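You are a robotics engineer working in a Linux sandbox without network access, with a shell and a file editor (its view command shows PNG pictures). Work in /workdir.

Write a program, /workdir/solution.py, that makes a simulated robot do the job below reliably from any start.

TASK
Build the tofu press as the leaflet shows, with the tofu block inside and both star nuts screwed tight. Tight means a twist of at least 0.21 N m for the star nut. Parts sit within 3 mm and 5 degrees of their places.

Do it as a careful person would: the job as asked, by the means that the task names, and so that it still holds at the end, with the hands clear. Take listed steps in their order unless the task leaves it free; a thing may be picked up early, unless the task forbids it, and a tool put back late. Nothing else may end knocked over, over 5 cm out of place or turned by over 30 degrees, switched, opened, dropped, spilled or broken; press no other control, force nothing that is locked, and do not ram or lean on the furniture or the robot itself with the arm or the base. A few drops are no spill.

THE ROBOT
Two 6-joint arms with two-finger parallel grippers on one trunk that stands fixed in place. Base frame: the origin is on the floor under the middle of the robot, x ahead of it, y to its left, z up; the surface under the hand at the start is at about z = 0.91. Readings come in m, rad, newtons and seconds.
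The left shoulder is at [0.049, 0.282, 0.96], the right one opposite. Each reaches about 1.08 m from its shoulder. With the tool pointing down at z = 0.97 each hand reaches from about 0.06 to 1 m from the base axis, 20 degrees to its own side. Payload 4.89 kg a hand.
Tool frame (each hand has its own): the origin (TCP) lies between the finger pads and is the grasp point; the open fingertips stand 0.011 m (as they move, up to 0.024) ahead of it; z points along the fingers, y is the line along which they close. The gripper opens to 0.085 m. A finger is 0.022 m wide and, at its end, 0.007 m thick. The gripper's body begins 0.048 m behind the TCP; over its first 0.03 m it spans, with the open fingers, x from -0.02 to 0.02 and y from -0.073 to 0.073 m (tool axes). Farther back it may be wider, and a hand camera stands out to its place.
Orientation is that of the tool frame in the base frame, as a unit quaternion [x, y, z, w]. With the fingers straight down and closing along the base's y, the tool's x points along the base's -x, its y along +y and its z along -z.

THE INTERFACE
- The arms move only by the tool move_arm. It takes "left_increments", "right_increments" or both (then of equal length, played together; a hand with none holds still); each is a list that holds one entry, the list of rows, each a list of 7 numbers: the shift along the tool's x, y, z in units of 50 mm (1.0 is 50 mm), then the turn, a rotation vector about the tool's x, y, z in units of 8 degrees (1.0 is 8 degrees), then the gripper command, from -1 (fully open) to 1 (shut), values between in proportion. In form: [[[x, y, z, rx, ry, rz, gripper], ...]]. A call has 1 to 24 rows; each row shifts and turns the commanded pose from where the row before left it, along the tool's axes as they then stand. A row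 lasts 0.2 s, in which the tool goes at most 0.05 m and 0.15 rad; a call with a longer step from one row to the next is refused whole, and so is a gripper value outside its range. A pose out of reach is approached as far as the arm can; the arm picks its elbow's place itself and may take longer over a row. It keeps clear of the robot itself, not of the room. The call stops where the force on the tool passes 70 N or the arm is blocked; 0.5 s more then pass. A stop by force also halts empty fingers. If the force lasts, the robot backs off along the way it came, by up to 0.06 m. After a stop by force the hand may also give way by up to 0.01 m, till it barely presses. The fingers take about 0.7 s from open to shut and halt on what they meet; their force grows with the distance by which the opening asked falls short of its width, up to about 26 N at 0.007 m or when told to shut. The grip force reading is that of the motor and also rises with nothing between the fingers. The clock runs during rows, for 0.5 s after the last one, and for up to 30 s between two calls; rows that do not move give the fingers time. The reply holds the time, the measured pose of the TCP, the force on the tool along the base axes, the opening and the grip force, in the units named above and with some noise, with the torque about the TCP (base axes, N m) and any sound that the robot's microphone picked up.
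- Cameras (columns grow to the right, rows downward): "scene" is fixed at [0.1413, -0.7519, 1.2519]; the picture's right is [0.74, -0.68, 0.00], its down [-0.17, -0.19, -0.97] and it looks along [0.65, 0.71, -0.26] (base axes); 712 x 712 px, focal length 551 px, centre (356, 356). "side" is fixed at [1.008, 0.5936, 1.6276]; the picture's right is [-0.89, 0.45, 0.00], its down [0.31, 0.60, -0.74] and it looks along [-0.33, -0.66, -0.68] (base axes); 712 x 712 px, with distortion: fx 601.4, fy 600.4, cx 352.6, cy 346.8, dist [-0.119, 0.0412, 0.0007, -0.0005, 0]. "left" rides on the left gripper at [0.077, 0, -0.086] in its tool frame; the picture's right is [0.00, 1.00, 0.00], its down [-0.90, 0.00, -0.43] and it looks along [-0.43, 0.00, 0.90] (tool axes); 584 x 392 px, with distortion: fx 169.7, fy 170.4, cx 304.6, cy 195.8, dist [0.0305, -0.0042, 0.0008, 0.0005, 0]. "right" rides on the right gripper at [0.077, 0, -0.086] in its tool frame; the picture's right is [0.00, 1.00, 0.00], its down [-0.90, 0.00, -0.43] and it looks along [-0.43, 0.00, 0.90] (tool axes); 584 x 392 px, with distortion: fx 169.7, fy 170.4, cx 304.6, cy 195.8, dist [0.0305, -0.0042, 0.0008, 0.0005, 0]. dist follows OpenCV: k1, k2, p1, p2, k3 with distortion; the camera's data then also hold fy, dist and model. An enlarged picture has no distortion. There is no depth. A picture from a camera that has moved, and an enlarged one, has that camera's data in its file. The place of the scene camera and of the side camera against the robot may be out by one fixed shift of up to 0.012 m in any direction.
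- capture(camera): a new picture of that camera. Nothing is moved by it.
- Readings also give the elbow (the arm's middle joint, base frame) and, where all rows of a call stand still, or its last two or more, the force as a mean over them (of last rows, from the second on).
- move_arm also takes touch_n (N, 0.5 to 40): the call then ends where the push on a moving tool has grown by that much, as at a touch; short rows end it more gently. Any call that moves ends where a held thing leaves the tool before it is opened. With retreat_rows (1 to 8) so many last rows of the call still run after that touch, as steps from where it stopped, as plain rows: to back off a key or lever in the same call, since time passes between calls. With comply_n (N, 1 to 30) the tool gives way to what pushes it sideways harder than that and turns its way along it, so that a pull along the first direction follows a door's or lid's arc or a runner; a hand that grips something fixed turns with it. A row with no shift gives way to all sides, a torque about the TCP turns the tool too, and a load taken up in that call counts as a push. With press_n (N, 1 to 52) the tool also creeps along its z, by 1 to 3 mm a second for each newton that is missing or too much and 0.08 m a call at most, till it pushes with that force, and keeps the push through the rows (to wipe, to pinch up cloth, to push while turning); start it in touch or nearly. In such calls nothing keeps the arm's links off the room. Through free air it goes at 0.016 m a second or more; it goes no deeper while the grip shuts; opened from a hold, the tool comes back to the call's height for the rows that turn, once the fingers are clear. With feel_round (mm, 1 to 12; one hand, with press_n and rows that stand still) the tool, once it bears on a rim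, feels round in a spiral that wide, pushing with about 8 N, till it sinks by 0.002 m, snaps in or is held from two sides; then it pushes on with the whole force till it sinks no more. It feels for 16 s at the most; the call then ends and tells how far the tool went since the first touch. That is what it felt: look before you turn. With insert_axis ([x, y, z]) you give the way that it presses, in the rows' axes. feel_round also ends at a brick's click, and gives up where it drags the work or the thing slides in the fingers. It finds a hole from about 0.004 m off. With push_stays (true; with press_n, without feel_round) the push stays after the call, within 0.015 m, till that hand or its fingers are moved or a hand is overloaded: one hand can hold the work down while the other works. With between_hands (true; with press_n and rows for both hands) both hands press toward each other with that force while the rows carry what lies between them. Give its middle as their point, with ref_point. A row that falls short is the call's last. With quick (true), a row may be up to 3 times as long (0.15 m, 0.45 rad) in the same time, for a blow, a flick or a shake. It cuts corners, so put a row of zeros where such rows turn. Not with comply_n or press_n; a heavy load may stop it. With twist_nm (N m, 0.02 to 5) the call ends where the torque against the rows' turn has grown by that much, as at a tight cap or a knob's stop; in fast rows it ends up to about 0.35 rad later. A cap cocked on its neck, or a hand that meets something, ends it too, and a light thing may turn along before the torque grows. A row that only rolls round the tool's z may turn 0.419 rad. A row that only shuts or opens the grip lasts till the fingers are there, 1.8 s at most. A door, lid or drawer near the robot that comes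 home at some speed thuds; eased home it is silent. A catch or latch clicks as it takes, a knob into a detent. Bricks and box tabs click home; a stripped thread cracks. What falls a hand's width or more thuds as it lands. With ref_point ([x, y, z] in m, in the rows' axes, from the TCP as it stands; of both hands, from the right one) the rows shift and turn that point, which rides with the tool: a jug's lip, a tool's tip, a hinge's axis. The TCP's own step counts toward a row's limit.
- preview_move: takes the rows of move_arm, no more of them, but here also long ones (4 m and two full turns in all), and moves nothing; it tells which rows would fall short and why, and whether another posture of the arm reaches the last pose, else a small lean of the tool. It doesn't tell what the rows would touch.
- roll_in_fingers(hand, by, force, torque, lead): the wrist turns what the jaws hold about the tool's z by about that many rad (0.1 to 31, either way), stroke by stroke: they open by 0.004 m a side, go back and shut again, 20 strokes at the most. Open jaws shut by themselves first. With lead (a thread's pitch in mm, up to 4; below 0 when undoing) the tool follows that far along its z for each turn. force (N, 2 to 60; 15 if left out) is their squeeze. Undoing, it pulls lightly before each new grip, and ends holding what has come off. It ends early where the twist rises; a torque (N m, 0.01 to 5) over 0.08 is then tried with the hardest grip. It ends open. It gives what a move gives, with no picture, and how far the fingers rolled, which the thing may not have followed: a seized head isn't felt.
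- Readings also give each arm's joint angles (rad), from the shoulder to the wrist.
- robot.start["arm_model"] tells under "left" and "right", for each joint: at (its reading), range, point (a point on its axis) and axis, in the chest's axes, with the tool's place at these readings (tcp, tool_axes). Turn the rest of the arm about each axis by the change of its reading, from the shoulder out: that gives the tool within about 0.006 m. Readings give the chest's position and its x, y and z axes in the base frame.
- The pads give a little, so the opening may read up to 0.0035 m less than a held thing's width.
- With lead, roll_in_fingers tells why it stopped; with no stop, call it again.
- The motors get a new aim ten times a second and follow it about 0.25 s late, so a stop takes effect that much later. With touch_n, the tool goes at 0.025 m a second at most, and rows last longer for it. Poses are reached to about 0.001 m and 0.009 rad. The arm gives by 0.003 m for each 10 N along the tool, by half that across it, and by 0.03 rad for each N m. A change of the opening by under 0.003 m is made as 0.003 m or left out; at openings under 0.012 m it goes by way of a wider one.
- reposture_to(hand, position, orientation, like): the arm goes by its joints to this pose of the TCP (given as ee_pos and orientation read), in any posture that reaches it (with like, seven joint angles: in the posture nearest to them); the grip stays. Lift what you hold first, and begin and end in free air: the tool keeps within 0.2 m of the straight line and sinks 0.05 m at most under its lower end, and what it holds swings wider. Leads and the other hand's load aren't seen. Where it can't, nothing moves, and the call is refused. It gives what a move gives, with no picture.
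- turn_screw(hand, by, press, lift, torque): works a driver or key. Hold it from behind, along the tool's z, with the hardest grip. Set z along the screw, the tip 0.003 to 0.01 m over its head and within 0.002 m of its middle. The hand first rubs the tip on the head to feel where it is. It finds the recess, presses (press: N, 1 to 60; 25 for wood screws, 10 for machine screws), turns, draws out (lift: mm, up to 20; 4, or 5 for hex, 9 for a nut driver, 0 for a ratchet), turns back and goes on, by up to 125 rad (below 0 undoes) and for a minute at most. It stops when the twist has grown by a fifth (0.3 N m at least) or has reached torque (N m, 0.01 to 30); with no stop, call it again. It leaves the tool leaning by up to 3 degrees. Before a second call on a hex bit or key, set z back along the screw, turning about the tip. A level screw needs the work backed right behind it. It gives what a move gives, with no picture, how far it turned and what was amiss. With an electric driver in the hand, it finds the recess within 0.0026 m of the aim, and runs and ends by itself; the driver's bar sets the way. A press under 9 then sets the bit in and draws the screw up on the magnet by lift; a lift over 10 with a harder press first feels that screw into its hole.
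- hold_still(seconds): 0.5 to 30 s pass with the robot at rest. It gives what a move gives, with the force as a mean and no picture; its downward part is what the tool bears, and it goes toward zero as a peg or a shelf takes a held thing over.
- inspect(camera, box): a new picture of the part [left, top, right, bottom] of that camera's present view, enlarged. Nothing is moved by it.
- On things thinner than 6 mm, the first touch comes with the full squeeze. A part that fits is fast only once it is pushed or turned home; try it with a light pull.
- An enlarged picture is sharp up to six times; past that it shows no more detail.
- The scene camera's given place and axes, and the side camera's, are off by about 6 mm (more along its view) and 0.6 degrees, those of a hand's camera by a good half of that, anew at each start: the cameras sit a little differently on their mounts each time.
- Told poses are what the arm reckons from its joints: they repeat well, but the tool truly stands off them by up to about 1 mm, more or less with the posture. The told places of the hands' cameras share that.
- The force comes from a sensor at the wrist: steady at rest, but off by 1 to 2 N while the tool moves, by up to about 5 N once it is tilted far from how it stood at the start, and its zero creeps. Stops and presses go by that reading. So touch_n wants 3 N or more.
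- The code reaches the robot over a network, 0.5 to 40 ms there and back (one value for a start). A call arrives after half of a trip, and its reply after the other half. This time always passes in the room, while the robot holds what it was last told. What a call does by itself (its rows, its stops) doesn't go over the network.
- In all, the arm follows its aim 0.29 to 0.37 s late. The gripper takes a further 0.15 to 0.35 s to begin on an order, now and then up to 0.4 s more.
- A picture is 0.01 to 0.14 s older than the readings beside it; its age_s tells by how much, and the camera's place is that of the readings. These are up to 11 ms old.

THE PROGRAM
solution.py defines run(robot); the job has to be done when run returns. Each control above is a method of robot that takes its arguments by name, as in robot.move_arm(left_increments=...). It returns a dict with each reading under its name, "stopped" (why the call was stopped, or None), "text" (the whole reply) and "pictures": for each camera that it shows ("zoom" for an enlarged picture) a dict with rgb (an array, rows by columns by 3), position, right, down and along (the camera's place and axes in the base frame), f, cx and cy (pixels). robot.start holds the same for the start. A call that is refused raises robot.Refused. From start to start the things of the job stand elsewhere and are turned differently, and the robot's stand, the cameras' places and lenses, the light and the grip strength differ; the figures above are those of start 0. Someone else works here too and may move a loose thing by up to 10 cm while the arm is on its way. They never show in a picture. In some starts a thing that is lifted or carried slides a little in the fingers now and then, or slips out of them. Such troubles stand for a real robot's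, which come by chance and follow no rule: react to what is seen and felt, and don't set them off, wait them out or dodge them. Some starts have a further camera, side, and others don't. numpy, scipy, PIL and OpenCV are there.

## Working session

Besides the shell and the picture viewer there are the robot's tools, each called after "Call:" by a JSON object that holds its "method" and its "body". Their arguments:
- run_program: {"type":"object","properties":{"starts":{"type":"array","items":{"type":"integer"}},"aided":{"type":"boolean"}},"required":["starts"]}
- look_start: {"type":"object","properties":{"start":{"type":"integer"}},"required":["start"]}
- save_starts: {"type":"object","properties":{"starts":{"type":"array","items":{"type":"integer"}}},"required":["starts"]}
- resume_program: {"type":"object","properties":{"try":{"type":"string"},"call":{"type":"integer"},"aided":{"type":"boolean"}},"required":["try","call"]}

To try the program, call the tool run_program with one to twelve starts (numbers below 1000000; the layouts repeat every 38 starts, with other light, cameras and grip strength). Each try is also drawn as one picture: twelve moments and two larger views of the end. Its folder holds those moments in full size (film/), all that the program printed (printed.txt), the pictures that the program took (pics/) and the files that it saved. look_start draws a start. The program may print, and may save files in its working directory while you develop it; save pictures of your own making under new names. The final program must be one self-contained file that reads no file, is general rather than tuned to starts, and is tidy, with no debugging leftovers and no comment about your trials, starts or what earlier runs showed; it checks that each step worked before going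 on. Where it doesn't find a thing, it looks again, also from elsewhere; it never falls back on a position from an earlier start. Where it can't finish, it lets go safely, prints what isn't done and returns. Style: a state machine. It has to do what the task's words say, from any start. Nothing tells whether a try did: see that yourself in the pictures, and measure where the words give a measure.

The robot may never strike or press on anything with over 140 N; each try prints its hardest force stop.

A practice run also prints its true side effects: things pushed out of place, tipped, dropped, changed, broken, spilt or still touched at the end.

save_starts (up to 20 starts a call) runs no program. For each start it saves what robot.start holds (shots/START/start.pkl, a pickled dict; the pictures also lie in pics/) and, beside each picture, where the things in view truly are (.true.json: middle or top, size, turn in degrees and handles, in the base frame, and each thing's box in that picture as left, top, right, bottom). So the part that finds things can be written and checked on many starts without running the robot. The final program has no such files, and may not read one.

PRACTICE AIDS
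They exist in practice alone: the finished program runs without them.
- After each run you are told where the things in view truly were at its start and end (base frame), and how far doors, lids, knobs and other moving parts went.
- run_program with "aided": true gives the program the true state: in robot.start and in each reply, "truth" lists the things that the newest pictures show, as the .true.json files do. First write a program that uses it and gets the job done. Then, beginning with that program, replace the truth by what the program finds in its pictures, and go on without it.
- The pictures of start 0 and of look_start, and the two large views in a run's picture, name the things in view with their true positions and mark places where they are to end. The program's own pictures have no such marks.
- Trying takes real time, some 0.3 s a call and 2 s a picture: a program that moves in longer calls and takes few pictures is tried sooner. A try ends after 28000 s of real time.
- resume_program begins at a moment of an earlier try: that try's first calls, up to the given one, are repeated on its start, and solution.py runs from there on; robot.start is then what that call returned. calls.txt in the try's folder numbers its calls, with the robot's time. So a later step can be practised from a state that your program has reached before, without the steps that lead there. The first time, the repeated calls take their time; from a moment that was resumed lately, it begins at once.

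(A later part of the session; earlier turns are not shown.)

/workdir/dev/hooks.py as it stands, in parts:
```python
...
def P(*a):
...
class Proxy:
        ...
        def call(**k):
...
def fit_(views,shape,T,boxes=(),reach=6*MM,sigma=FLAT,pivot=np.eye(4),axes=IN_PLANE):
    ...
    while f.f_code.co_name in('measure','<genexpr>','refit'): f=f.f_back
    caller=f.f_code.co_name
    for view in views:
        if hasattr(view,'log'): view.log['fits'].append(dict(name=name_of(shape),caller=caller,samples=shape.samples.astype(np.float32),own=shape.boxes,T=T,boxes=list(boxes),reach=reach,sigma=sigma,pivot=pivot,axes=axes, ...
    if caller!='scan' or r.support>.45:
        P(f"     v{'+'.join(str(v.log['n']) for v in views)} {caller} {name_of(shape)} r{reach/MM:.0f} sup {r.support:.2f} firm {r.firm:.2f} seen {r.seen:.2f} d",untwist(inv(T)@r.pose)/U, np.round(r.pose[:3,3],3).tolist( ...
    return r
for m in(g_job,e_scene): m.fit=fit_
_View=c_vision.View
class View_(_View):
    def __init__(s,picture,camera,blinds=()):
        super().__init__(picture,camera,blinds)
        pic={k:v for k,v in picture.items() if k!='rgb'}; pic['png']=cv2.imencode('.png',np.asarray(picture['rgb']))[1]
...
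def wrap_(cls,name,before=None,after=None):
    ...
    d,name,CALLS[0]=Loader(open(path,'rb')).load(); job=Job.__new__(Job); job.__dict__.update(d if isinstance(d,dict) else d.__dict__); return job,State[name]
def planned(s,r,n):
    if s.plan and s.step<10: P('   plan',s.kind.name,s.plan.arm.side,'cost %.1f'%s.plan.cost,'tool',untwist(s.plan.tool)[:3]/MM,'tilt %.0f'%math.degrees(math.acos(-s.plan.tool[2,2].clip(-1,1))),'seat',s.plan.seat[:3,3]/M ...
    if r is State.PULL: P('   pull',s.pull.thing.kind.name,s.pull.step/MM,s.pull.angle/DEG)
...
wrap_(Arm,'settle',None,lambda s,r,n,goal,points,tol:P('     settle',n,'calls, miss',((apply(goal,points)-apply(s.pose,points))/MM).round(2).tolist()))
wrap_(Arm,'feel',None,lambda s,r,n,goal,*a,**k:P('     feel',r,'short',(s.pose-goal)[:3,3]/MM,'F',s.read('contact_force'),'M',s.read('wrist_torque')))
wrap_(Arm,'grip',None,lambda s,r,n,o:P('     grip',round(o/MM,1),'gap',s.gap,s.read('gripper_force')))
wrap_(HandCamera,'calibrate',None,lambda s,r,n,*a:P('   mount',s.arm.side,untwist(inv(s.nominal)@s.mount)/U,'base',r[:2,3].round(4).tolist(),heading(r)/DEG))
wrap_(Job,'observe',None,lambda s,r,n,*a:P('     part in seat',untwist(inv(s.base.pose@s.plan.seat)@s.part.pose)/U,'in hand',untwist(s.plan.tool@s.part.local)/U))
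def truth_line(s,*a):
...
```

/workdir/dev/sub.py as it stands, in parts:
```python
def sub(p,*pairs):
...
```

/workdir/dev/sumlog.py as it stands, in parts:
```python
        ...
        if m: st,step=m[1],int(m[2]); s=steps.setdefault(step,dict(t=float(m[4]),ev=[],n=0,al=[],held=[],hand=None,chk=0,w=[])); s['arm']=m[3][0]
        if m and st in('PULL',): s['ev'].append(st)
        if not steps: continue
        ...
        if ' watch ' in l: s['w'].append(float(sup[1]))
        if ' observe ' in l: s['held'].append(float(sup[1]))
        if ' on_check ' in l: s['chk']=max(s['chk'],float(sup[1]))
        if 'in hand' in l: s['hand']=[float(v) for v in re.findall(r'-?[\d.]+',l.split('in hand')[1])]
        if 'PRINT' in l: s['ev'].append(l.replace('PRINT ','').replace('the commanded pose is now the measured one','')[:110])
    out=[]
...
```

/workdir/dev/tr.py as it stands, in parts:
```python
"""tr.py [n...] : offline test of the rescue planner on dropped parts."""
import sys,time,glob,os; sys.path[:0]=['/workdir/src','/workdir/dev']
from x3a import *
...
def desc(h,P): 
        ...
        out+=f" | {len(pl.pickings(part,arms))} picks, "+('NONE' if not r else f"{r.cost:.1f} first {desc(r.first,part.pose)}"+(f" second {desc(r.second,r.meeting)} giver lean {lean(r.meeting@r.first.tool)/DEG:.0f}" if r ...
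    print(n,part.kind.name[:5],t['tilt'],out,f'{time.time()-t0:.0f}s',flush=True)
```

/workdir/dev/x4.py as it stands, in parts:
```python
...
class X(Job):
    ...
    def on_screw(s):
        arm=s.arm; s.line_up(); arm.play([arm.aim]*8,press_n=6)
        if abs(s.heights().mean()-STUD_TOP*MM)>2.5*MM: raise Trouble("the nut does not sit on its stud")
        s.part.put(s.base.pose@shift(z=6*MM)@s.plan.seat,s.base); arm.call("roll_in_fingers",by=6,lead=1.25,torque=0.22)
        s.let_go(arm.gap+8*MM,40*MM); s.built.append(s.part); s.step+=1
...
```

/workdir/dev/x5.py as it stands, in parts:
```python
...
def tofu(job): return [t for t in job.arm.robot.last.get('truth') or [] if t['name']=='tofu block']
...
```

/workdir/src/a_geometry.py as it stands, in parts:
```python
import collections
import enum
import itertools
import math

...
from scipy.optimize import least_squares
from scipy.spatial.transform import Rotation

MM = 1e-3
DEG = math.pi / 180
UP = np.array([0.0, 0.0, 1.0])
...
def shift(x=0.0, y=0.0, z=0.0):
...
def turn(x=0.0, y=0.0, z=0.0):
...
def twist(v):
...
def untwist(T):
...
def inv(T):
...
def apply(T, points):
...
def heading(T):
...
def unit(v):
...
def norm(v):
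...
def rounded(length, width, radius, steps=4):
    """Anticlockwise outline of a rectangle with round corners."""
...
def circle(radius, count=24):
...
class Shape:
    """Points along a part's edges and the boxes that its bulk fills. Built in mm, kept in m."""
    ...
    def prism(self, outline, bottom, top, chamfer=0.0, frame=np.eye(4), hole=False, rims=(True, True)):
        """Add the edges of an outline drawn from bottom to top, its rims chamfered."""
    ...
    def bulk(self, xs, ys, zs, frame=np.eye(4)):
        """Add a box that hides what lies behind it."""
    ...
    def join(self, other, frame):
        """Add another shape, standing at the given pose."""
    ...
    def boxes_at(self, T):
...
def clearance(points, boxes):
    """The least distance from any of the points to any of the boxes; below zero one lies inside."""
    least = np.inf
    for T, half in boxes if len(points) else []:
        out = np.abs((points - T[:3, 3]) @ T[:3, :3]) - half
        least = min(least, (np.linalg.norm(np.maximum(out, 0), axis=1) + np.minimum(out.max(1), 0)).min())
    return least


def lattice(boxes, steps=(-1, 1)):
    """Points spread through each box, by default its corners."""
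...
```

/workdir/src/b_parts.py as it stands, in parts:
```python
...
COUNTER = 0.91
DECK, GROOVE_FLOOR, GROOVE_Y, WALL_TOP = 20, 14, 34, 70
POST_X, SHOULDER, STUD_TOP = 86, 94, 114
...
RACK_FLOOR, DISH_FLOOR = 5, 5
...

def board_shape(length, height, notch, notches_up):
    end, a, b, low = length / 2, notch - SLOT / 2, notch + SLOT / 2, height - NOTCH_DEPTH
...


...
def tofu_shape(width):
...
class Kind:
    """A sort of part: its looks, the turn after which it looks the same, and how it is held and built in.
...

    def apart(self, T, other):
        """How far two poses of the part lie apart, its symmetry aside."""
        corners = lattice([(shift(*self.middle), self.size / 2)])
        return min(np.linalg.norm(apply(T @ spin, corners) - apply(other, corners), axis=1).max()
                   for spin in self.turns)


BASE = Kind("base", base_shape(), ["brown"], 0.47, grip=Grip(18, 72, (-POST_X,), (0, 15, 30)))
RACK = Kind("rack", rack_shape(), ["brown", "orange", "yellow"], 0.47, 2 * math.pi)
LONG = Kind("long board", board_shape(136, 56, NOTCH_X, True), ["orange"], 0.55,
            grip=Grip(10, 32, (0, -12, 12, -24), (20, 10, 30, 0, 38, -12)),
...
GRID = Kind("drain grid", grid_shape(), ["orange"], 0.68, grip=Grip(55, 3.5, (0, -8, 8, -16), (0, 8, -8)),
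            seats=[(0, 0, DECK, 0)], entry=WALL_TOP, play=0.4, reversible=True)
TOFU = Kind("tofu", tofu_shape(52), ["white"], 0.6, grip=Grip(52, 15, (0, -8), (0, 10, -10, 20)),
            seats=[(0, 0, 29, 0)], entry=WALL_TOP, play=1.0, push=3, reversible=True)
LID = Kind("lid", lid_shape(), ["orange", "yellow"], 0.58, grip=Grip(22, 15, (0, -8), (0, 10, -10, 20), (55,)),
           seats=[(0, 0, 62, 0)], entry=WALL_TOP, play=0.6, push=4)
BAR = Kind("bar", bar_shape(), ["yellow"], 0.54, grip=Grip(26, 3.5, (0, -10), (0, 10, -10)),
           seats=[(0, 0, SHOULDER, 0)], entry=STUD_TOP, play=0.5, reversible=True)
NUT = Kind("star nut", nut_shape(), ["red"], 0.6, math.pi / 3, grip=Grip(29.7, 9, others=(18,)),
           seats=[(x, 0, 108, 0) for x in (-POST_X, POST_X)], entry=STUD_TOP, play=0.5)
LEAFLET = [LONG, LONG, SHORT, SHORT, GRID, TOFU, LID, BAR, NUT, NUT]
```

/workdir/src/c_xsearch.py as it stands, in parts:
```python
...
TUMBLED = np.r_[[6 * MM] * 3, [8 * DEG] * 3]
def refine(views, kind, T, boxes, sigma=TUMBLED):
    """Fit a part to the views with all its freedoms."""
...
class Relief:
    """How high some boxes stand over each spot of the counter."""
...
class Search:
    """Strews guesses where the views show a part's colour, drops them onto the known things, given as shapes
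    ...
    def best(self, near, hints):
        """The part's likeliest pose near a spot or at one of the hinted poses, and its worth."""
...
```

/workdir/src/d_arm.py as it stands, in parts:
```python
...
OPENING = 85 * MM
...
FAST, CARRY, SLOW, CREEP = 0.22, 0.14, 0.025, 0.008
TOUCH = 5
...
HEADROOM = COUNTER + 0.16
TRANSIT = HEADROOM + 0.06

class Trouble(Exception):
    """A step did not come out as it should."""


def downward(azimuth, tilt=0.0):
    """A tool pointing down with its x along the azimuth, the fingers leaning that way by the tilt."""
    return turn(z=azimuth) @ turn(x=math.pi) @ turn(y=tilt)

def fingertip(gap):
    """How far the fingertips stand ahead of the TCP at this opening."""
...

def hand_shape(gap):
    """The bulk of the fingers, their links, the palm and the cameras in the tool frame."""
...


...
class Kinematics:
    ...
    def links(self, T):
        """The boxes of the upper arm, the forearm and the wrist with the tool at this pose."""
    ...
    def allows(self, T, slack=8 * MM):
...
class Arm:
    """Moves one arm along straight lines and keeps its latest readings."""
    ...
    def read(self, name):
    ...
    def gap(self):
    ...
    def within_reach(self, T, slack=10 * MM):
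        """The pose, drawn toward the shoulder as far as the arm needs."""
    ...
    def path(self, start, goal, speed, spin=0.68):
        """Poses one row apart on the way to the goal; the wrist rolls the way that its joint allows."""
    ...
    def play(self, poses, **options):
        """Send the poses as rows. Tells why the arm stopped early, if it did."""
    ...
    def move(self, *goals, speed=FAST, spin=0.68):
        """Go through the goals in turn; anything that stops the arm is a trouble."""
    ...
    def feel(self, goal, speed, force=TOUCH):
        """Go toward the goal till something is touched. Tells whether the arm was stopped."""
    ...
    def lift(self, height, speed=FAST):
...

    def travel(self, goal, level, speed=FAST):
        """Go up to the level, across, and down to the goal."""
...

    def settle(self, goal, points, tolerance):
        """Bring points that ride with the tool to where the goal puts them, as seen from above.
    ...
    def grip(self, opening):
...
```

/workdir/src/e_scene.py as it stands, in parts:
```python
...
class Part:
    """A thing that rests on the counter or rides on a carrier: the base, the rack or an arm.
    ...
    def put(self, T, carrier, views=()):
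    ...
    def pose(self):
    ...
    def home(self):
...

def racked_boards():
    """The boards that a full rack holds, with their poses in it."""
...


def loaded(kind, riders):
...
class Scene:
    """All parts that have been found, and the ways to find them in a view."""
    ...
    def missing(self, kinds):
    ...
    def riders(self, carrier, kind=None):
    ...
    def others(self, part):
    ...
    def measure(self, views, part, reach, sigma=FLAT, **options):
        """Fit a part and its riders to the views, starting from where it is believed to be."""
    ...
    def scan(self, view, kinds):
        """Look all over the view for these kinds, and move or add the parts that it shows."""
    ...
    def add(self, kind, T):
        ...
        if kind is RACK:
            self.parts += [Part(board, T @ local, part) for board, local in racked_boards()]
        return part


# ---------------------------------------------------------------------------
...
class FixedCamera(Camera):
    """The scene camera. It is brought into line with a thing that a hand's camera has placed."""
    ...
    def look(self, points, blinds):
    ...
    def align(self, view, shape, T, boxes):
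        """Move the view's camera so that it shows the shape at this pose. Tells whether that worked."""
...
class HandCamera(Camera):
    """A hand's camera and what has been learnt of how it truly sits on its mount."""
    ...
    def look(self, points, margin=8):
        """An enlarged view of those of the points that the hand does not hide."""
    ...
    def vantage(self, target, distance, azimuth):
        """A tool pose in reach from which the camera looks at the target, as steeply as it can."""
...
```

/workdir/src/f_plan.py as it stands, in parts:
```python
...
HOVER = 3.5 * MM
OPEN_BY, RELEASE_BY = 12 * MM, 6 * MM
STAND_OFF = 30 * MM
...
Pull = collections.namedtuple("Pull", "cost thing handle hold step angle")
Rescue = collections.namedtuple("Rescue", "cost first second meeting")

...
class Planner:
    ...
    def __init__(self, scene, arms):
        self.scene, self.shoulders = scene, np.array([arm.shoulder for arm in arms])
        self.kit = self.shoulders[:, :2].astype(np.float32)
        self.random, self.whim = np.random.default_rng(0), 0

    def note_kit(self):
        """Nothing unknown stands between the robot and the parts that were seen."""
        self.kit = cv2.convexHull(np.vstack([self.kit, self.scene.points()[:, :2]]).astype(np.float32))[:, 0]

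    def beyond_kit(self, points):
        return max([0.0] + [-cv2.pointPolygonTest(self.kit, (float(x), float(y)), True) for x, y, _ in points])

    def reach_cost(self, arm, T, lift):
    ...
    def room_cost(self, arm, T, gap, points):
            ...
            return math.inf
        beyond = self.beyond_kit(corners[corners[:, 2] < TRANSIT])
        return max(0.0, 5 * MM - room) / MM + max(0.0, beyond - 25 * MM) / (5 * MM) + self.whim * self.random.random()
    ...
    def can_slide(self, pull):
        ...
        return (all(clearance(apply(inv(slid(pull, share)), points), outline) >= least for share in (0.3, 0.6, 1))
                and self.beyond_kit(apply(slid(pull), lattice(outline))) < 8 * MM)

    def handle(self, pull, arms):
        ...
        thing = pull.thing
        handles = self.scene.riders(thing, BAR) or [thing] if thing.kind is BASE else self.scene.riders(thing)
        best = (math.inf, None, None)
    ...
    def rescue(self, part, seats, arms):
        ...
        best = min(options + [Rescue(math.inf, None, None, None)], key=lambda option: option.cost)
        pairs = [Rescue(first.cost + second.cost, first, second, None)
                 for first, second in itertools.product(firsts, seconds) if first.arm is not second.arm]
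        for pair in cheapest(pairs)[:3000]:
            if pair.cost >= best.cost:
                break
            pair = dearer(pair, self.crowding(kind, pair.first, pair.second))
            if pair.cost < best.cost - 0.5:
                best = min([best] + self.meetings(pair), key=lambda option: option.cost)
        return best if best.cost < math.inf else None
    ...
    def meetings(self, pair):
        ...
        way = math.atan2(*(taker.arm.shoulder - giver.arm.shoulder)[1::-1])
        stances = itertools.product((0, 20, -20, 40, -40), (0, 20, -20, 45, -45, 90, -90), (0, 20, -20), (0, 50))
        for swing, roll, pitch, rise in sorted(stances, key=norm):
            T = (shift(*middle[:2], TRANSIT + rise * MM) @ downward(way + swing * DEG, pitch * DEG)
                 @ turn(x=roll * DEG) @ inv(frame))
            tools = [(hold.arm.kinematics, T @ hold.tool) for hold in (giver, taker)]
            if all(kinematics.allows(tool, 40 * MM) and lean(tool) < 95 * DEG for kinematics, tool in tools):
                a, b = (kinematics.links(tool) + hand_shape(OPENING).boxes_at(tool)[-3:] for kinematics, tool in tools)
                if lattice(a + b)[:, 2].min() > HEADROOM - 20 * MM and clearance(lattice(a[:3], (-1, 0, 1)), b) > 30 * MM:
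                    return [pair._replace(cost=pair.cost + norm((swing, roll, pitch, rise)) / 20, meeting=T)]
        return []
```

```bash
cd /workdir; python - <<'E'
import sys; sys.path.insert(0,'/workdir/dev')
from sub import sub
sub('src/a_geometry.py','import enum\n','import enum\nimport functools\n',
'''    least = np.inf
    for T, half in boxes if len(points) else []:
        out = np.abs((points - T[:3, 3]) @ T[:3, :3]) - half
        least = min(least, (np.linalg.norm(np.maximum(out, 0), axis=1) + np.minimum(out.max(1), 0)).min())
    return least
''','''    if not len(points) or not boxes:
        return math.inf
    T, half = (np.array(column) for column in zip(*boxes))
    out = np.abs(T[:, :3, :3].transpose(0, 2, 1) @ (points.T - T[:, :3, 3:])) - half[..., None]
    deepest = out.max(1).min()
    return deepest if deepest < 0 else math.sqrt((np.maximum(out, 0) ** 2).sum(1).min())
''')
sub('src/d_arm.py','''def hand_shape(gap):''','''@functools.lru_cache(maxsize=256)
def hand_shape(gap):''',
'''class Trouble(Exception):
    """A step did not come out as it should."""
''','''class Trouble(Exception):
    """A step did not come out as it should; perhaps a thing is not where it was."""

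    def __init__(self, message, thing=None):
        super().__init__(message)
        self.thing = thing
''','''    def travel(self, goal, level, speed=FAST):''','''    def back(self, distance):
        self.move(self.within_reach(self.aim @ shift(z=-distance), 3 * MM), speed=2 * SLOW)

    def travel(self, goal, level, speed=FAST):''')
sub('src/b_parts.py','''def board_shape(''','''def dish_shape():
    return Shape().prism(rounded(112, 80, 12), 0, 10, rims=(False, True)).bulk((-50, 50), (-35, 35), (0, DISH_FLOOR - 1))


def board_shape(''','''LONG = Kind("long board"''','''DISH = Kind("dish", dish_shape(), [], 1)
LONG = Kind("long board"''','LEAFLET = [','ON_COUNTER = [BASE, RACK, GRID, TOFU, LID, BAR, NUT]\nLEAFLET = [')
sub('src/e_scene.py','''            self.parts += [Part(board, T @ local, part) for board, local in racked_boards()]
''','''            self.parts += [Part(board, T @ local, part) for board, local in racked_boards()]
        if kind is TOFU:
            self.parts.append(Part(DISH, on_counter(T)))
''','''def racked_boards():''','''def on_counter(T):
    return shift(*T[:2, 3], COUNTER) @ turn(z=heading(T))


def racked_boards():''')
sub('src/f_plan.py','''Rescue = collections''','''Drag = collections.namedtuple("Drag", "cost arm tool step")
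Rescue = collections''',
'''        pairs = [Rescue(first.cost + second.cost, first, second, None)
                 for first, second in itertools.product(firsts, seconds) if first.arm is not second.arm]
        for pair in cheapest(pairs)[:3000]:
            if pair.cost >= best.cost:
                break
            pair = dearer(pair, self.crowding(kind, pair.first, pair.second))
            if pair.cost < best.cost - 0.5:
''','''        pairs = [Rescue(first.cost + second.cost + 30 * max(0.0, -first.tool[:3, 2] @ second.tool[:3, 2]) ** 3,
                        first, second, None)
                 for first, second in itertools.product(firsts, seconds) if first.arm is not second.arm]
        for pair in cheapest(pairs)[:6000]:
            if pair.cost >= best.cost - 1:
                break
            pair = dearer(pair, self.crowding(kind, pair.first, pair.second))
            if pair.cost < best.cost - 1:
''',
'''        stances = itertools.product((0, 20, -20, 40, -40), (0, 20, -20, 45, -45, 90, -90), (0, 20, -20), (0, 50))
        for swing, roll, pitch, rise in sorted(stances, key=norm):
            T = (shift(*middle[:2], TRANSIT + rise * MM) @ downward(way + swing * DEG, pitch * DEG)
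                 @ turn(x=roll * DEG) @ inv(frame))
            tools = [(hold.arm.kinematics, T @ hold.tool) for hold in (giver, taker)]
            if all(kinematics.allows(tool, 40 * MM) and lean(tool) < 95 * DEG for kinematics, tool in tools):
                a, b = (kinematics.links(tool) + hand_shape(OPENING).boxes_at(tool)[-3:] for kinematics, tool in tools)
                if lattice(a + b)[:, 2].min() > HEADROOM - 20 * MM and clearance(lattice(a[:3], (-1, 0, 1)), b) > 30 * MM:
                    return [pair._replace(cost=pair.cost + norm((swing, roll, pitch, rise)) / 20, meeting=T)]
        return []
''','''        for swing, roll in sorted(itertools.product((0, 20, -20, 40, -40), (0, 20, -20, 45, -45)), key=norm):
            T = shift(*middle[:2], TRANSIT + 20 * MM) @ downward(way + swing * DEG) @ turn(x=roll * DEG) @ inv(frame)
            stances = [(hold.arm.kinematics, T @ hold.tool) for hold in (giver, taker)]
            if all(kinematics.allows(tool, 40 * MM) and abs(kinematics.roll(tool)) < 2.8 for kinematics, tool in stances):
                return [pair._replace(cost=pair.cost + norm((swing, roll)) / 20, meeting=T)]
        return []

    def drag(self, part, arms):
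        """Where to press on a part that the fingers can't get at, and the slide that gives it most room; or None."""
        points, boxes = self.scene.points(part), part.kind.shape.boxes_at(part.pose)
        middle, outline = apply(part.pose, part.kind.middle), part.points[::4]
        beside = points[points[:, 2] > outline[:, 2].min() + 3 * MM]
        tree, jam = cKDTree(beside[:, :2]), min(clearance(beside, boxes), 0) - 1.5 * MM
        slides = []
        for way, length in itertools.product(np.c_[circle(1, 16), np.zeros(16)], np.arange(0, 91, 15) * MM):
            step = way * length
            if (all(clearance(beside - share * step, boxes) > jam for share in (0.25, 0.5, 0.75, 1))
                    and self.off_kit(middle + step) <= max(self.off_kit(middle), 5 * MM)):
                room = min(tree.query(outline[:, :2] + step[:2])[0].min(), 25 * MM)
                slides.append(Drag((length / 8 - room) / MM + self.whim * self.random.random(), None, None, step))
        top = middle - Relief(boxes).gap(middle[None]) * UP
        for slide in cheapest(slides)[:12]:
            options = []
            for arm, azimuth, tilt in itertools.product(arms, range(0, 360, 30), (0, 20, 35)):
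                T = shift(*top) @ downward(azimuth * DEG, tilt * DEG) @ shift(z=-fingertip(0))
                cost = sum(self.reach_cost(arm, U, 30 * MM) + self.room_cost(arm, U, 0, beside[beside[:, 2] > top[2]])
                           for U in (T, shift(*slide.step) @ T))
                options.append(Drag(cost + tilt / 10, arm, T, slide.step))
            if cheapest(options):
                return cheapest(options)[0]
        return None
''',
'''        self.kit = self.shoulders[:, :2].astype(np.float32)
''','''        self.kit = self.fore = None
''',
'''        self.kit = cv2.convexHull(np.vstack([self.kit, self.scene.points()[:, :2]]).astype(np.float32))[:, 0]

    def beyond_kit(self, points):
        return max([0.0] + [-cv2.pointPolygonTest(self.kit, (float(x), float(y)), True) for x, y, _ in points])
''','''        points = self.scene.points()
        self.kit, self.fore = hull(points), hull(np.vstack([points, self.shoulders]))
''',
'''        beyond = self.beyond_kit(corners[corners[:, 2] < TRANSIT])''','''        beyond = outside(self.fore, corners[corners[:, 2] < TRANSIT])''',
'''self.beyond_kit(apply(slid(pull), lattice(outline))) < 8 * MM''','''outside(self.fore, apply(slid(pull), lattice(outline))) < 8 * MM''',
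'''self.off_kit(middle + step) <= max(self.off_kit(middle), 5 * MM)''','''outside(self.kit, [middle + step]) <= max(outside(self.kit, [middle]), 5 * MM)''',
'''        handles = self.scene.riders(thing, BAR) or''','''        handles = self.scene.riders(thing, BAR) or''')
sub('src/a_geometry.py','from scipy.spatial.transform','from scipy.spatial import cKDTree\nfrom scipy.spatial.transform',
'''def lattice(''','''def hull(points):
    """The outline round points, as seen from above."""
    return cv2.convexHull(points[:, :2].astype(np.float32))


def outside(outline, points):
    """How far the farthest of the points lies outside an outline, as seen from above."""
    return max([0.0] + [-cv2.pointPolygonTest(outline, (float(x), float(y)), True) for x, y, _ in points])


def lattice(''')
E
cat > src/g_job.py <<'E'
from f_plan import *  # build:drop


# ---------------------------------------------------------------------------
# The job, as a state machine
# ---------------------------------------------------------------------------

State = enum.Enum("State", "SURVEY PLAN PULL FETCH CARRY INSERT ENGAGE SCREW TIGHTEN CHECK "
                           "RECOVER FIND DRAG RESCUE HAND_OVER SET_DOWN GIVE_UP FINISH DONE")

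LOOKOUTS = [(0.8, 0.1), (0.43, -0.17), (0.6, 0.0), (0.9, 0.25), (0.4, 0.1), (0.7, -0.25), (0.65, 0.3), (0.35, -0.3)]
ASIDES = [(0.03, 0.0), (-0.1, -0.1), (-0.08, 0.12)]
TRIES, STATES_A_STEP = 9, 90
TIGHT = 0.42
TOFU_SQUEEZE = 5.5 * MM

NEAR = np.array([3 * MM, 3 * MM, 1 * MM, 0.1 * DEG, 0.1 * DEG, 2 * DEG])
GRIPPED = np.array([1.5 * MM, 1 * MM, 1.5 * MM, 0.3 * DEG, 0.4 * DEG, 0.4 * DEG])
SLID = np.array([8 * MM, 1 * MM, 8 * MM, 0.3 * DEG, 6 * DEG, 0.4 * DEG])
SEATED = np.array([1 * MM, 1 * MM, 1 * MM, 0.5 * DEG, 0.5 * DEG, 1 * DEG])
PROBES = [(0, 0), (0, 0), (1, 0), (-1, 0), (0, 1), (0, -1)]


def foot(kind):
    """The two ends of a part's underside."""
    return np.array([[-0.5, 0, 0], [0.5, 0, 0]]) * kind.size


def refit(views, shape, T, boxes, near, far, margin, **options):
    """Fit a shape as it is expected to stand, unless the views speak for a larger move by the margin."""
    small, large = (fit(views, shape, T, boxes, reach, sigma, axes=UPRIGHT, **options)
                    for reach, sigma in ((MM, near), (10 * MM, far)))
    return large if large.support > small.support + margin else small


class Job:
    def __init__(self, robot):
        self.arms = [Arm(robot, "right"), Arm(robot, "left")]
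        self.cameras = {arm: HandCamera(arm) for arm in self.arms}
        self.watcher = FixedCamera(robot)
        self.scene = Scene()
        self.planner = Planner(self.scene, self.arms)
        self.parked, self.built = set(), []
        self.tries = self.visits = 0
        self.part = self.sought = self.hold = None
        self.plan = self.pull = self.rescue = self.drag = None

    arm = property(lambda self: self.arms[0])
    camera = property(lambda self: self.cameras[self.arm])
    base = property(lambda self: self.scene.first(BASE))
    step = property(lambda self: len(self.built))
    kind = property(lambda self: LEAFLET[self.step])

    def run(self, state):
        while state is not State.DONE:
            self.visits += 1
            if self.tries > TRIES or self.visits > STATES_A_STEP:
                state = State.GIVE_UP
            try:
                state = getattr(self, "on_" + state.name.lower())()
            except (Trouble, self.arm.robot.Refused) as trouble:
                print(f"{state.name.lower()}: {trouble}")
                self.tries, self.sought = self.tries + 1, getattr(trouble, "thing", None) or self.part
                state = State.DONE if state in (State.GIVE_UP, State.FINISH) else State.RECOVER

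    # -- Arms and cameras ---------------------------------------------------

    def park(self, arm):
        if arm not in self.parked:
            spot = arm.shoulder + [0.42, math.copysign(0.26, arm.shoulder[1]), 0.32]
            arm.travel(shift(*spot) @ downward(math.pi), TRANSIT)
            self.parked.add(arm)

    def use(self, arm):
        """Work with this arm from now on; the other one stands aside."""
        self.arms.sort(key=lambda other: other is not arm)
        self.park(self.arms[1])
        self.parked.discard(arm)
        if self.base and not self.camera.calibrated:
            self.calibrate()

    def overlook(self, spot, aside=(0, 0), distance=0.42):
        """A view of the counter round a spot, from high over a place beside it; None if no arm gets there."""
        target = np.array([spot[0], spot[1], COUNTER])
        arms = [arm for arm in self.arms if not self.scene.riders(arm)]
        options = [(arm, self.cameras[arm].vantage(target + [*aside, 0], distance, math.pi)) for arm in arms]
        options = [(arm, T) for arm, T in options if T is not None]
        if not options:
            return None
        arm, T = min(options, key=lambda option: lean(option[1]) + 0.25 * self.arms.index(option[0]))
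        self.use(arm)
        arm.opening = OPENING
        arm.travel(T, TRANSIT)
        return self.camera.look(target + np.c_[circle(0.62 * distance), np.zeros(24)])

    def calibrate(self):
        """Look at the base with the wrist turned three ways, to learn how the camera sits."""
        base, views = self.base, []
        target = apply(base.pose, [0, 0, DECK * MM])
        outward = math.atan2(*(target - self.arm.shoulder)[1::-1])
        for turned, aside in ((180, 0), (70, 0.05), (290, -0.05)):
            T = self.camera.vantage(target + base.pose[:3, 0] * aside, 0.27, outward + turned * DEG)
            if T is not None:
                self.arm.opening = OPENING
                self.arm.travel(T, TRANSIT)
                views.append(self.camera.look(base.points, 15))
        base.put(self.camera.calibrate(views, self.scene.shape(base), base.pose, self.scene.boxes(base)), None)

    def locate(self, view, part, reach):
        """Refresh a resting part's pose from a view. Tells how far it moved."""
        if part.views:
            result = refine(part.views + [view], part.kind, part.pose, self.scene.boxes(part))
            proven = fit([view], part.kind.shape, result.pose, self.scene.boxes(part), MM, SEATED)
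        else:
            proven = result = self.scene.measure([view], part, reach)
        if proven.firm < 0.75 * part.kind.proof or proven.seen < 0.15:
            raise Trouble(f"the {part.kind.name} is not where it was", part)
        moved = part.kind.apart(result.pose, part.pose)
        part.put(result.pose, part.carrier, part.views)
        return moved

    # -- Taking and letting go ----------------------------------------------

    def approach(self, part, hold):
        """Bring the open fingers over a part, and follow it to where the camera shows it."""
        arm = self.arm
        arm.opening = hold.width + OPEN_BY
        things = [part.carrier, part] if part.carrier else [part]
        for _ in range(3):
            arm.travel(arm.within_reach(part.pose @ backed(part.kind, hold, STAND_OFF), 6 * MM), TRANSIT)
            view = self.camera.look(np.vstack([thing.points for thing in things]), 20)
            if sum(self.locate(view, thing, reach) for thing, reach in zip(things, (12 * MM, 3 * MM))) < 6 * MM:
                return
        raise Trouble(f"the {part.kind.name} does not keep still", part)

    def seize(self, part, hold):
        """Go in round a part and shut the fingers on it."""
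        arm = self.arm
        arm.move(part.pose @ backed(part.kind, hold, 8 * MM), speed=CARRY)
        if arm.feel(part.pose @ hold.tool, SLOW):
            raise Trouble(f"the fingers met something on the way to the {part.kind.name}", part)
        if part.kind is TOFU:
            self.squeeze(part, hold)
        else:
            arm.grip(0)
            if abs(arm.gap - hold.width) > 3.5 * MM:
                raise Trouble(f"the fingers missed the {part.kind.name}", part)

    def squeeze(self, tofu, hold):
        """Measure the tofu, bring the pads up to it, and shut them by just as much as holds it."""
        view, boxes = self.camera.look(tofu.points, 10), self.scene.boxes(tofu)
        across = max(np.arange(46, 54.5, 0.5),
                     key=lambda width: fit([view], tofu_shape(width), tofu.pose, boxes, 2 * MM).support)
        width = hold.width + (across - TOFU.grip.width) * MM
        self.arm.grip(width + 0.8 * MM)
        self.arm.grip(width - TOFU_SQUEEZE - min(self.tries, 2) * 0.3 * MM)
        if self.arm.reading["stopped"]:
            raise Trouble("the tofu gave way in the fingers")

    def take(self, hold):
        self.use(hold.arm)
        self.approach(self.part, hold)
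        self.seize(self.part, hold)
        self.hold = hold

    def lift_off(self):
        """Lift the seized part free. Soft tofu shows only in a picture whether it has come along."""
        part, rest = self.part, self.part.pose
        part.put(rest, self.arm)
        self.arm.lift(12 * MM, SLOW)
        if part.kind is TOFU and self.reckon([self.camera.look(part.points, 10)]) > 3 * MM:
            part.put(rest, None)
            raise Trouble("the tofu slides in the fingers")
        self.arm.lift(first_lift(part.kind) - 12 * MM, CARRY)

    def reckon(self, views):
        """Refresh the way that the part sits in the fingers. Tells how far it has slid in them."""
        part, tool = self.part, self.hold.tool
        start = self.arm.pose @ twist(untwist(part.local @ tool) * [1, 0, 1, 0, 1, 0]) @ inv(tool)
        shape = tofu_shape(self.arm.gap / MM - 0.7) if part.kind is TOFU else part.kind.shape
        held = refit(views, shape, start, self.scene.boxes(part), GRIPPED, SLID, 0.06 / len(views), pivot=tool)
        slide = norm((held.pose @ tool - self.arm.pose)[:3, 3])
        if held.support < 0.47 or slide > 22 * MM:
            raise Trouble(f"the {part.kind.name} is not seen in the fingers")
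        part.put(held.pose, self.arm)
        return slide

    def still_held(self):
        if self.part.kind is not TOFU:
            return self.arm.gap > self.hold.width - 4 * MM
        try:
            return self.reckon([self.camera.look(self.part.points, 10)]) < 15 * MM
        except Trouble:
            return False

    def let_go(self, width, lift):
        self.arm.grip(width + RELEASE_BY)
        self.arm.lift(lift, 2 * SLOW)

    def put_down(self):
        """Set the held part down at its home or, failing that, on whatever is under it."""
        part, arm = self.part, self.arm
        goal = self.planner.setting(part, self.hold._replace(tool=inv(part.local)))[1]
        if goal is None:
            goal = shift(z=COUNTER - part.points[:, 2].min()) @ arm.aim
        else:
            arm.travel(arm.within_reach(shift(z=first_lift(part.kind)) @ goal, 3 * MM), TRANSIT, CARRY)
            arm.feel(shift(z=5 * MM) @ goal, SLOW, part.kind.push)
        arm.feel(shift(z=-MM) @ goal, CREEP, min(part.kind.push, TOUCH))
        part.put(part.pose, None)
        self.let_go(self.hold.width + RELEASE_BY, 40 * MM)

    # -- Placing ------------------------------------------------------------

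    def free_seats(self):
        """The seats that are left for this kind of part, the farthest first."""
        seats = [seat for seat in self.kind.seats
                 if not any(part.kind is self.kind and norm((part.local - seat)[:2, 3]) < 20 * MM for part in self.built)]
        return sorted(seats, key=lambda seat: -norm((self.base.pose @ seat)[:2, 3]))

    def on_stud(self):
        """The seats over which the part stands upright, if it is a nut."""
        local = inv(self.base.pose) @ self.part.pose
        return [seat for seat in self.free_seats()
                if self.kind is NUT and local[2, 2] > 0.98 and norm((local - seat)[:3, 3] * [3, 3, 1]) < 12 * MM]

    def watch(self, reach):
        """Look at the press and the part from the hand and from the side, and refresh the press's pose."""
        part, base, scene = self.part, self.base, self.scene
        points = np.vstack([base.points, part.points])
        views = [self.camera.look(points), self.watcher.look(points, self.arm.boxes + self.arms[1].boxes)]
        base.put(on_counter(base.pose), None)
        shape = loaded(BASE, [(other.kind, other.local) for other in self.built])
        boxes = part.kind.shape.boxes_at(part.pose) + [box for other in scene.others(base)
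                                                       for box in other.kind.shape.boxes_at(other.pose)]
        press = fit(views[:1], shape, base.pose, boxes, reach, NEAR)
        if press.firm < 0.38:
            raise Trouble("the press is not where it was", base)
        base.put(press.pose, None)
        return views if self.watcher.align(views[1], shape, base.pose, boxes) else views[:1]

    def observe(self, reach):
        self.reckon(self.watch(reach))

    def tool_for(self, height, offset=(0, 0)):
        """The tool's pose that holds the part over its seat, its underside at this height on the base."""
        seat = self.plan.seat
        return self.base.pose @ shift(z=height - seat[2, 3]) @ seat @ shift(*offset) @ inv(self.part.local)

    def heights(self):
        """How high on the base the two ends of the part's underside are."""
        return apply(inv(self.base.pose) @ self.part.pose, foot(self.kind))[:, 2]

    def line_up(self, offset=(0, 0)):
        """Hover just over the entry, as exactly as the pictures and the arm allow."""
        arm, kind = self.arm, self.kind
        for _ in range(3):
            if self.heights().min() > kind.entry + 5 * HOVER:
                arm.move(self.tool_for(kind.entry + 4 * HOVER), speed=CARRY)
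            if arm.feel(self.tool_for(kind.entry + HOVER, offset), SLOW):
                arm.lift(3 * HOVER, SLOW)
            self.observe(3 * MM)
            error = untwist(inv(arm.pose) @ self.tool_for(kind.entry + HOVER, offset))
            if norm(error[:3]) < 2.5 * MM and norm(error[3:]) < 1 * DEG:
                break
        arm.settle(self.tool_for(kind.entry + HOVER, offset), apply(self.part.local, foot(kind)), kind.play)

    # -- States of the build ------------------------------------------------

    def on_survey(self):
        for kinds in ([BASE], ON_COUNTER):
            for spot in LOOKOUTS:
                view = self.scene.missing(kinds) and self.overlook(spot)
                if view:
                    self.scene.scan(view, self.scene.missing(kinds))
            if self.scene.missing(kinds):
                raise Trouble("not found: " + ", ".join(kind.name for kind in self.scene.missing(kinds)))
        self.planner.note_kit()
        return State.PLAN

    def on_plan(self):
        """Choose the next part, a fallen one first, and the way to get it to its seat."""
        if self.step == len(LEAFLET):
            return State.FINISH
        parts = [part for part in self.scene.parts if part.kind is self.kind and part not in self.built]
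        for self.part in sorted(parts, key=lambda part: (not part.views, -norm(part.pose[:2, 3]))):
            seats = self.on_stud() or self.free_seats()[:1 if self.kind is NUT else 2]
            self.plan = self.planner.plan(self.part, seats, self.arms)
            options = [(self.plan, State.FETCH)]
            if not self.plan or self.plan.cost > 12:
                self.pull = self.planner.pull(self.part, seats, self.arms)
                self.rescue = self.planner.rescue(self.part, seats, self.arms) if self.part.views else None
                options += [(self.pull, State.PULL), (self.rescue, State.RESCUE)]
            if any(option for option, _ in options):
                return min((entry for entry in options if entry[0]), key=lambda entry: entry[0].cost)[1]
            self.drag = self.planner.drag(self.part, self.arms) if self.part.views else None
            if self.drag and (len(parts) == 1 or self.visits < STATES_A_STEP / 6):
                return State.DRAG
        raise Trouble(f"no way to take the {self.kind.name}")

    def on_pull(self):
        pull, hold = self.pull, self.pull.hold
        self.use(hold.arm)
        self.approach(pull.handle, hold)
        self.seize(pull.handle, hold)
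        start = self.arm.aim
        self.arm.play([slid(pull, share) @ start for share in np.linspace(0, 1, 17)[1:]], touch_n=14)
        pull.thing.put(on_counter(self.arm.pose @ inv(start) @ pull.thing.pose), None)
        self.let_go(hold.width, 50 * MM)
        self.locate(self.camera.look(pull.thing.points, 15), pull.thing, 8 * MM)
        return State.PLAN

    def on_fetch(self):
        self.take(self.plan)
        if self.on_stud():
            return State.SCREW
        self.lift_off()
        return State.CARRY

    def on_carry(self):
        self.use(self.plan.arm)
        goal = self.arm.within_reach(self.tool_for(HEADROOM - COUNTER))
        self.arm.travel(goal, goal[2, 3], CARRY)
        self.observe(10 * MM)
        return State.ENGAGE if self.kind is NUT else State.INSERT

    def on_insert(self):
        arm, kind, part = self.arm, self.kind, self.part
        lowest = lowest_carry(kind)
        for offset in PROBES:
            self.line_up(np.multiply(offset, 0.9 * MM))
            arm.feel(shift(z=lowest - self.heights().mean()) @ arm.aim, CREEP, kind.push)
            self.observe(2 * MM)
            if self.heights().max() < lowest + 2.5 * MM:
                part.put(self.base.pose @ self.plan.seat, self.base)
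                self.let_go(self.plan.width, 30 * MM)
                return State.CHECK
            arm.lift(kind.entry + 2 * HOVER - self.heights().min(), SLOW)
        raise Trouble(f"the {kind.name} does not go in")

    def on_engage(self):
        self.line_up()
        self.arm.play([self.arm.aim] * 8, press_n=6)
        if abs(self.heights().mean() - STUD_TOP * MM) > 2.5 * MM:
            raise Trouble("the nut does not sit on its stud")
        return State.SCREW

    def on_screw(self):
        self.part.put(self.base.pose @ self.plan.seat, self.base)
        for _ in range(3):
            if self.arm.call("roll_in_fingers", by=31, lead=1.25, torque=0.22):
                return State.TIGHTEN
        raise Trouble("the nut turns without coming down")

    def on_tighten(self):
        """Bear down on the nut, so that the press can't turn on the counter, and twist."""
        arm = self.arm
        arm.grip(0)
        rest = arm.read("wrist_torque")[2]
        arm.move(shift(z=-6 * MM) @ arm.aim, speed=CREEP)
        for _ in range(30):
            arm.play([arm.aim @ turn(z=3 * DEG)])
            if arm.read("wrist_torque")[2] - rest > TIGHT:
                self.let_go(arm.gap + 8 * MM, 40 * MM)
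                return State.CHECK
        raise Trouble("the nut does not get tight")

    def on_check(self):
        part, base = self.part, self.base
        views = self.watch(5 * MM)
        boxes = self.scene.boxes(part)
        if part.kind is NUT:
            part.put(max((fit(views, NUT.shape, part.pose @ turn(z=a * DEG), boxes, 3 * MM) for a in (-20, 0, 20)),
                         key=lambda result: result.support).pose, base)
        result = refit(views, part.kind.shape, part.pose, boxes, SEATED, LOOSE, 0.07)
        if result.support < 0.47 or not part.kind.sits(result.pose, part.pose):
            raise Trouble(f"the {part.kind.name} does not sit in its place")
        self.built.append(part)
        self.tries = self.visits = self.planner.whim = 0
        return State.PLAN

    def on_finish(self):
        self.park(self.arm)
        print("The press is built.")
        return State.DONE

    # -- States that mend a trouble -----------------------------------------

    def on_recover(self):
        """Get the hands clear. A part that is still held is tried again or put back; anything else is sought."""
        if self.part is None:
            return State.SURVEY
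        part, self.planner.whim = self.part, self.tries - 1
        self.arms.sort(key=lambda arm: (arm is not part.carrier, arm in self.parked))
        if part.carrier is self.base or part.carrier is self.arm and not self.still_held():
            part.put(part.pose, None)
        for arm in reversed(self.arms):
            if arm is not part.carrier and arm not in self.parked:
                arm.grip(arm.gap + RELEASE_BY)
                arm.back(45 * MM)
        self.use(self.arm)
        if part.carrier is not self.arm:
            return State.FIND
        self.arm.lift(HEADROOM - part.points[:, 2].min(), 2 * SLOW)
        if self.sought is not part:
            return State.FIND
        return State.CARRY if self.hold is self.plan and self.tries % 3 else State.SET_DOWN

    def on_find(self):
        """Look for the sought thing round its last place, then at its home, then all over the counter."""
        thing = self.sought
        kinds = [kind for kind in ON_COUNTER if kind is not thing.kind or not kind.seats]
        last = thing.pose[:2, 3]
        for spot in [last, thing.home[:2, 3]] + sorted(LOOKOUTS, key=lambda spot: norm(spot - last)):
            views = []
            for view in filter(None, (self.overlook(spot, aside, 0.36) for aside in ASIDES)):
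                views.append(view)
                if thing in self.scene.scan(view, kinds):
                    return State.CARRY if self.part.carrier in self.arms else State.PLAN
            if thing.kind.seats and len(views) > 1:
                known = [(other.kind.shape, other.pose) for other in self.scene.others(thing)]
                hints = [thing.home] + [self.base.pose @ seat for seat in self.free_seats() if thing is self.part]
                T, worth = Search(views, thing.kind, known).best(spot, hints)
                if worth > 0.87 * thing.kind.proof:
                    return self.found(thing, T, views)
        raise Trouble(f"the {thing.kind.name} was not found", thing)

    def found(self, part, T, views):
        """Note how a part was found: in a seat, at its home, upright on the counter or anyhow."""
        for seat in self.free_seats() if part is self.part and part.kind is not NUT else []:
            if part.kind.sits(T, self.base.pose @ seat):
                part.put(self.base.pose @ seat, self.base)
                self.built.append(part)
                self.tries = self.visits = self.planner.whim = 0
                return State.PLAN
        if part.kind.sits(T, part.home):
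            part.put(part.home, part.origin[0])
        elif part.kind.sits(T, on_counter(T)):
            part.put(on_counter(T), None)
        else:
            part.put(T, None, views)
        return State.PLAN

    def on_drag(self):
        """Press on the part with the shut fingers and slide it to where they can get round it."""
        drag = self.drag
        self.use(drag.arm)
        arm = self.arm
        arm.opening = 0.0
        arm.travel(arm.within_reach(drag.tool @ shift(z=-STAND_OFF), 3 * MM), TRANSIT)
        arm.feel(drag.tool @ shift(z=5 * MM), SLOW, 3)
        arm.play([arm.aim] * 4 + arm.path(arm.aim, shift(*drag.step) @ arm.aim, SLOW), press_n=min(self.kind.push, 6))
        arm.back(STAND_OFF)
        self.part.put(shift(*drag.step) @ self.part.pose, None)
        self.sought = self.part
        return State.FIND

    def on_rescue(self):
        if self.rescue.second and not self.cameras[self.rescue.second.arm].calibrated:
            self.use(self.rescue.second.arm)
        self.take(self.rescue.first)
        self.lift_off()
        return State.HAND_OVER if self.rescue.second else State.SET_DOWN

    def on_hand_over(self):
        part, (giver, taker), hold = self.part, self.arms, self.rescue.second
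        giver.travel(self.rescue.meeting @ self.hold.tool, TRANSIT + 20 * MM, CARRY)
        self.parked.discard(taker)
        taker.opening = hold.width + OPEN_BY
        ready = part.pose @ backed(part.kind, hold, STAND_OFF)
        apart = unit((giver.pose - ready)[:3, 2] * [1, 1, 0]) * 0.1
        taker.move(shift(*apart) @ ready, ready)
        views = [self.cameras[arm].look(part.points, 15) for arm in self.arms]
        seen = refine(views, part.kind, part.pose, giver.boxes + taker.boxes, TUMBLED / 2)
        if seen.support < 0.45:
            raise Trouble(f"the {part.kind.name} is not seen in the fingers")
        part.put(seen.pose, giver)
        self.arms.reverse()
        self.seize(part, hold)
        part.put(taker.pose @ inv(hold.tool), taker)
        self.hold = self.plan = hold
        giver.grip(giver.gap + OPEN_BY)
        giver.back(45 * MM)
        giver.move(shift(*-apart) @ giver.aim)
        self.park(giver)
        return State.CARRY if isinstance(hold, Plan) else State.SET_DOWN

    def on_set_down(self):
        self.use(self.part.carrier)
        self.put_down()
        self.sought = self.part
        return State.FIND

    def on_give_up(self):
        print("Not done: " + ", ".join(kind.name for kind in LEAFLET[self.step:]))
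        for arm in self.arms[:]:
            if self.scene.riders(arm):
                self.arms.sort(key=lambda other: other is not arm)
                self.put_down()
            elif arm not in self.parked:
                arm.grip(arm.gap + RELEASE_BY)
                arm.back(45 * MM)
            self.park(arm)
        return State.DONE


def run(robot):
    Job(robot).run(State.SURVEY)
E
python - <<'E'
import sys; sys.path.insert(0,'/workdir/dev')
from sub import sub
sub('src/b_parts.py','''    def apart(self, T, other):
        """How far two poses of the part lie apart, its symmetry aside."""
        corners = lattice([(shift(*self.middle), self.size / 2)])
        return min(np.linalg.norm(apply(T @ spin, corners) - apply(other, corners), axis=1).max()
                   for spin in self.turns)
''','''    def shifts(self, T, other):
        """How its corners are shifted between two poses of the part, its symmetry aside."""
        corners = lattice([(shift(*self.middle), self.size / 2)])
        return min((apply(T @ spin, corners) - apply(other, corners) for spin in self.turns), key=norm)

    def apart(self, T, other):
        return np.linalg.norm(self.shifts(T, other), axis=1).max()

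    def sits(self, T, place):
        """Whether the part at this pose has come to rest at a place."""
        x, y, z = np.abs(self.shifts(T, place)).max(0)
        return z < 2.5 * MM and max(x, y) < 3 * MM + 3 * self.play
''')
sub('dev/hooks.py',"for m in(g_job,e_scene): m.fit=fit_","for m in(g_job,e_scene): m.fit=fit_\n_refine=g_job.refine\ndef refine_(views,kind,T,boxes,*a):\n    r=_refine(views,kind,T,boxes,*a); note(views,kind.shape,T,boxes,r,'refine'); return r\ng_job.refine=refine_",
"""    caller=f.f_code.co_name
    for view in views:""","""    caller=f.f_code.co_name
    if caller!='<lambda>': note(views,shape,T,boxes,r,caller,reach,sigma,pivot,axes)
    return r
def note(views,shape,T,boxes,r,caller,reach=0,sigma=None,pivot=None,axes=None):
    for view in views:""",
"""if caller=='scan' else '')
    return r
""","""if caller=='scan' else '')
""",
"""    if s.plan and s.step<10: P(""","""    if r is State.RESCUE: P('   rescue %.1f'%s.rescue.cost,*[desc(h) for h in s.rescue[1:3] if h])
    if r is State.DRAG: P('   drag',s.drag.arm.side,s.drag.step/MM,'lean %.0f'%(lean(s.drag.tool)/DEG))
    if s.plan and s.step<10: P(""",
"def planned(s,r,n):","""def desc(h): return f"{h.arm.side} w{h.width/MM:.0f} tip{(apply(h.tool,[0,0,fingertip(h.width)])/MM).round().astype(int).tolist()} z{h.tool[:3,2].round(2).tolist()} c{h.cost:.1f}"
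def searched(s,r,n,*a):
    T,w=r; c=apply(T,s.kind.middle); tr=JOB[0].arm.robot.last.get('truth') or [dict(centre=c*0,name='?',tilt=0)]; t=min(tr,key=lambda t:norm(np.array(t['centre'])-c))
    P(f'   search {s.kind.name} worth {w:.2f} at',c.round(3).tolist(),'tilt %.0f'%(180-lean(T)/DEG),'truth',t['name'],(np.array(t['centre'])-c)/MM,t['tilt'])
    note(s.views,s.kind.shape,T,s.boxes,Fit(T,w,0,0,None),'search')
wrap_(Search,'best',None,searched)
def planned(s,r,n):""",
"wrap_(Job,'observe',None,lambda s,r,n,*a:P('     part in seat',untwist(inv(s.base.pose@s.plan.seat)@s.part.pose)/U,'in hand',untwist(s.plan.tool@s.part.local)/U))",
"wrap_(Job,'reckon',None,lambda s,r,n,*a:P('     part in seat',untwist(inv(s.base.pose@s.plan.seat)@s.part.pose)/U if isinstance(s.plan,Plan) else '','in hand',untwist(s.part.local@s.hold.tool)/U))")
sub('dev/sumlog.py',"if m and st in('PULL',)","if m and st in('PULL','DRAG','RESCUE','HAND_OVER','SET_DOWN','GIVE_UP')","' observe ' in l","' reckon ' in l",
"        if 'PRINT' in l:","        if ' search ' in l and 'worth' in l: s['ev'].append('found '+re.sub(r'at \\[.*?\\] |truth [a-z ]*',' ',l.split('worth ')[1]))\n        if 'INJECT' in l: s['ev'].append('inj')\n        if 'PRINT' in l:")
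sub('dev/tr.py',"    print(n,part","""        if not r:
            g=pl.drag(part,arms); out+=f" drag {g.arm.side[0]} {(g.step/MM).round()} lean {lean(g.tool)/DEG:.0f}" if g else ' no drag'
    print(n,part""")
E
export OMP_NUM_THREADS=1 OPENBLAS_NUM_THREADS=1; cd dev; python -c "import hooks"; (timeout 500 python tr.py 0 4 5 8 9 11 12 13 14 16 20 > /tmp/a.txt 2>&1 & timeout 500 python tr.py 1 21 23 25 26 27 28 29 31 33 34 37 > /tmp/b.txt 2>&1; wait); sort -n /tmp/a.txt /tmp/b.txt
```

```text
4 star  60  | 3 picks, 19.5 first r w30 tip[3, 5, 17] lean31 c15.7 set down 1s
5 star  180  | 452 picks, 31.2 first r w18 tip[10, 0, 0] lean44 c7.6 second l w30 tip[0, 0, 9] lean68 c8.0 giver lean 68 3s
8 star  0  | 33 picks, 2.6 first l w30 tip[8, 13, 14] lean2 c2.6 set down 2s
9 star  180  | 436 picks, 31.2 first r w18 tip[10, 0, 0] lean43 c7.6 second l w30 tip[0, 0, 9] lean68 c8.0 giver lean 68 4s
11 long  115  | 0 picks, NONE drag l [0. 0. 0.] lean 0 1s
12 short 90  | 68 picks, 10.9 first l w50 tip[-42, 4, 25] lean5 c4.4 second r w10 tip[3, 0, 36] lean45 c5.4 giver lean 45 1s
13 short 90  | 308 picks, 8.5 first l w50 tip[-42, -9, 25] lean4 c3.1 second r w10 tip[3, 0, 36] lean45 c5.4 giver lean 45 2s
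14 star  60  | 55 picks, 27.2 first r w30 tip[-4, 0, 15] lean26 c23.4 set down 1s
16 short 28  | 84 picks, 11.7 first l w10 tip[42, 0, 46] lean52 c6.3 second r w10 tip[-3, 0, 36] lean37 c5.4 giver lean 37 2s
20 long  90  | 0 picks, NONE drag l [-14.  -6.   0.] lean 0 2s
21 long  4 direct l w10 tip[0, 0, 32] lean16 c1.5 0s
23 short 90  | 240 picks, 9.3 first l w50 tip[42, -9, 25] lean1 c2.9 second r w10 tip[-3, 0, 36] lean45 c5.4 giver lean 45 2s
25 star  180  | 424 picks, 31.3 first r w18 tip[10, 0, 0] lean44 c7.7 second l w30 tip[0, 0, 9] lean68 c8.0 giver lean 68 3s
26 star  90  | 0 picks, NONE drag l [-17.  42.   0.] lean 20 1s
27 short 33  | 180 picks, 10.8 first r w10 tip[-42, 0, 46] lean12 c3.5 second l w10 tip[3, 0, 36] lean37 c5.4 giver lean 37 3s
28 short 112  | 46 picks, 14.1 first l w50 tip[42, -1, 25] lean22 c7.6 second r w10 tip[-3, 0, 36] lean45 c5.4 giver lean 45 1s
29 drain 12 direct l w55 tip[0, 0, 3] lean4 c4.2 0s
31 star  90  | 166 picks, NONE drag l [-14.  -6.   0.] lean 0 3s
33 long  7 direct l w10 tip[-12, 0, 32] lean4 c6.4 0s
34 short 73  | 0 picks, NONE drag l [ 11. -28.   0.] lean 20 1s
37 star  180  | 456 picks, 31.2 first r w18 tip[5, -8, 0] lean43 c7.6 second l w30 tip[0, 0, 9] lean68 c8.0 giver lean 68 3s
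```

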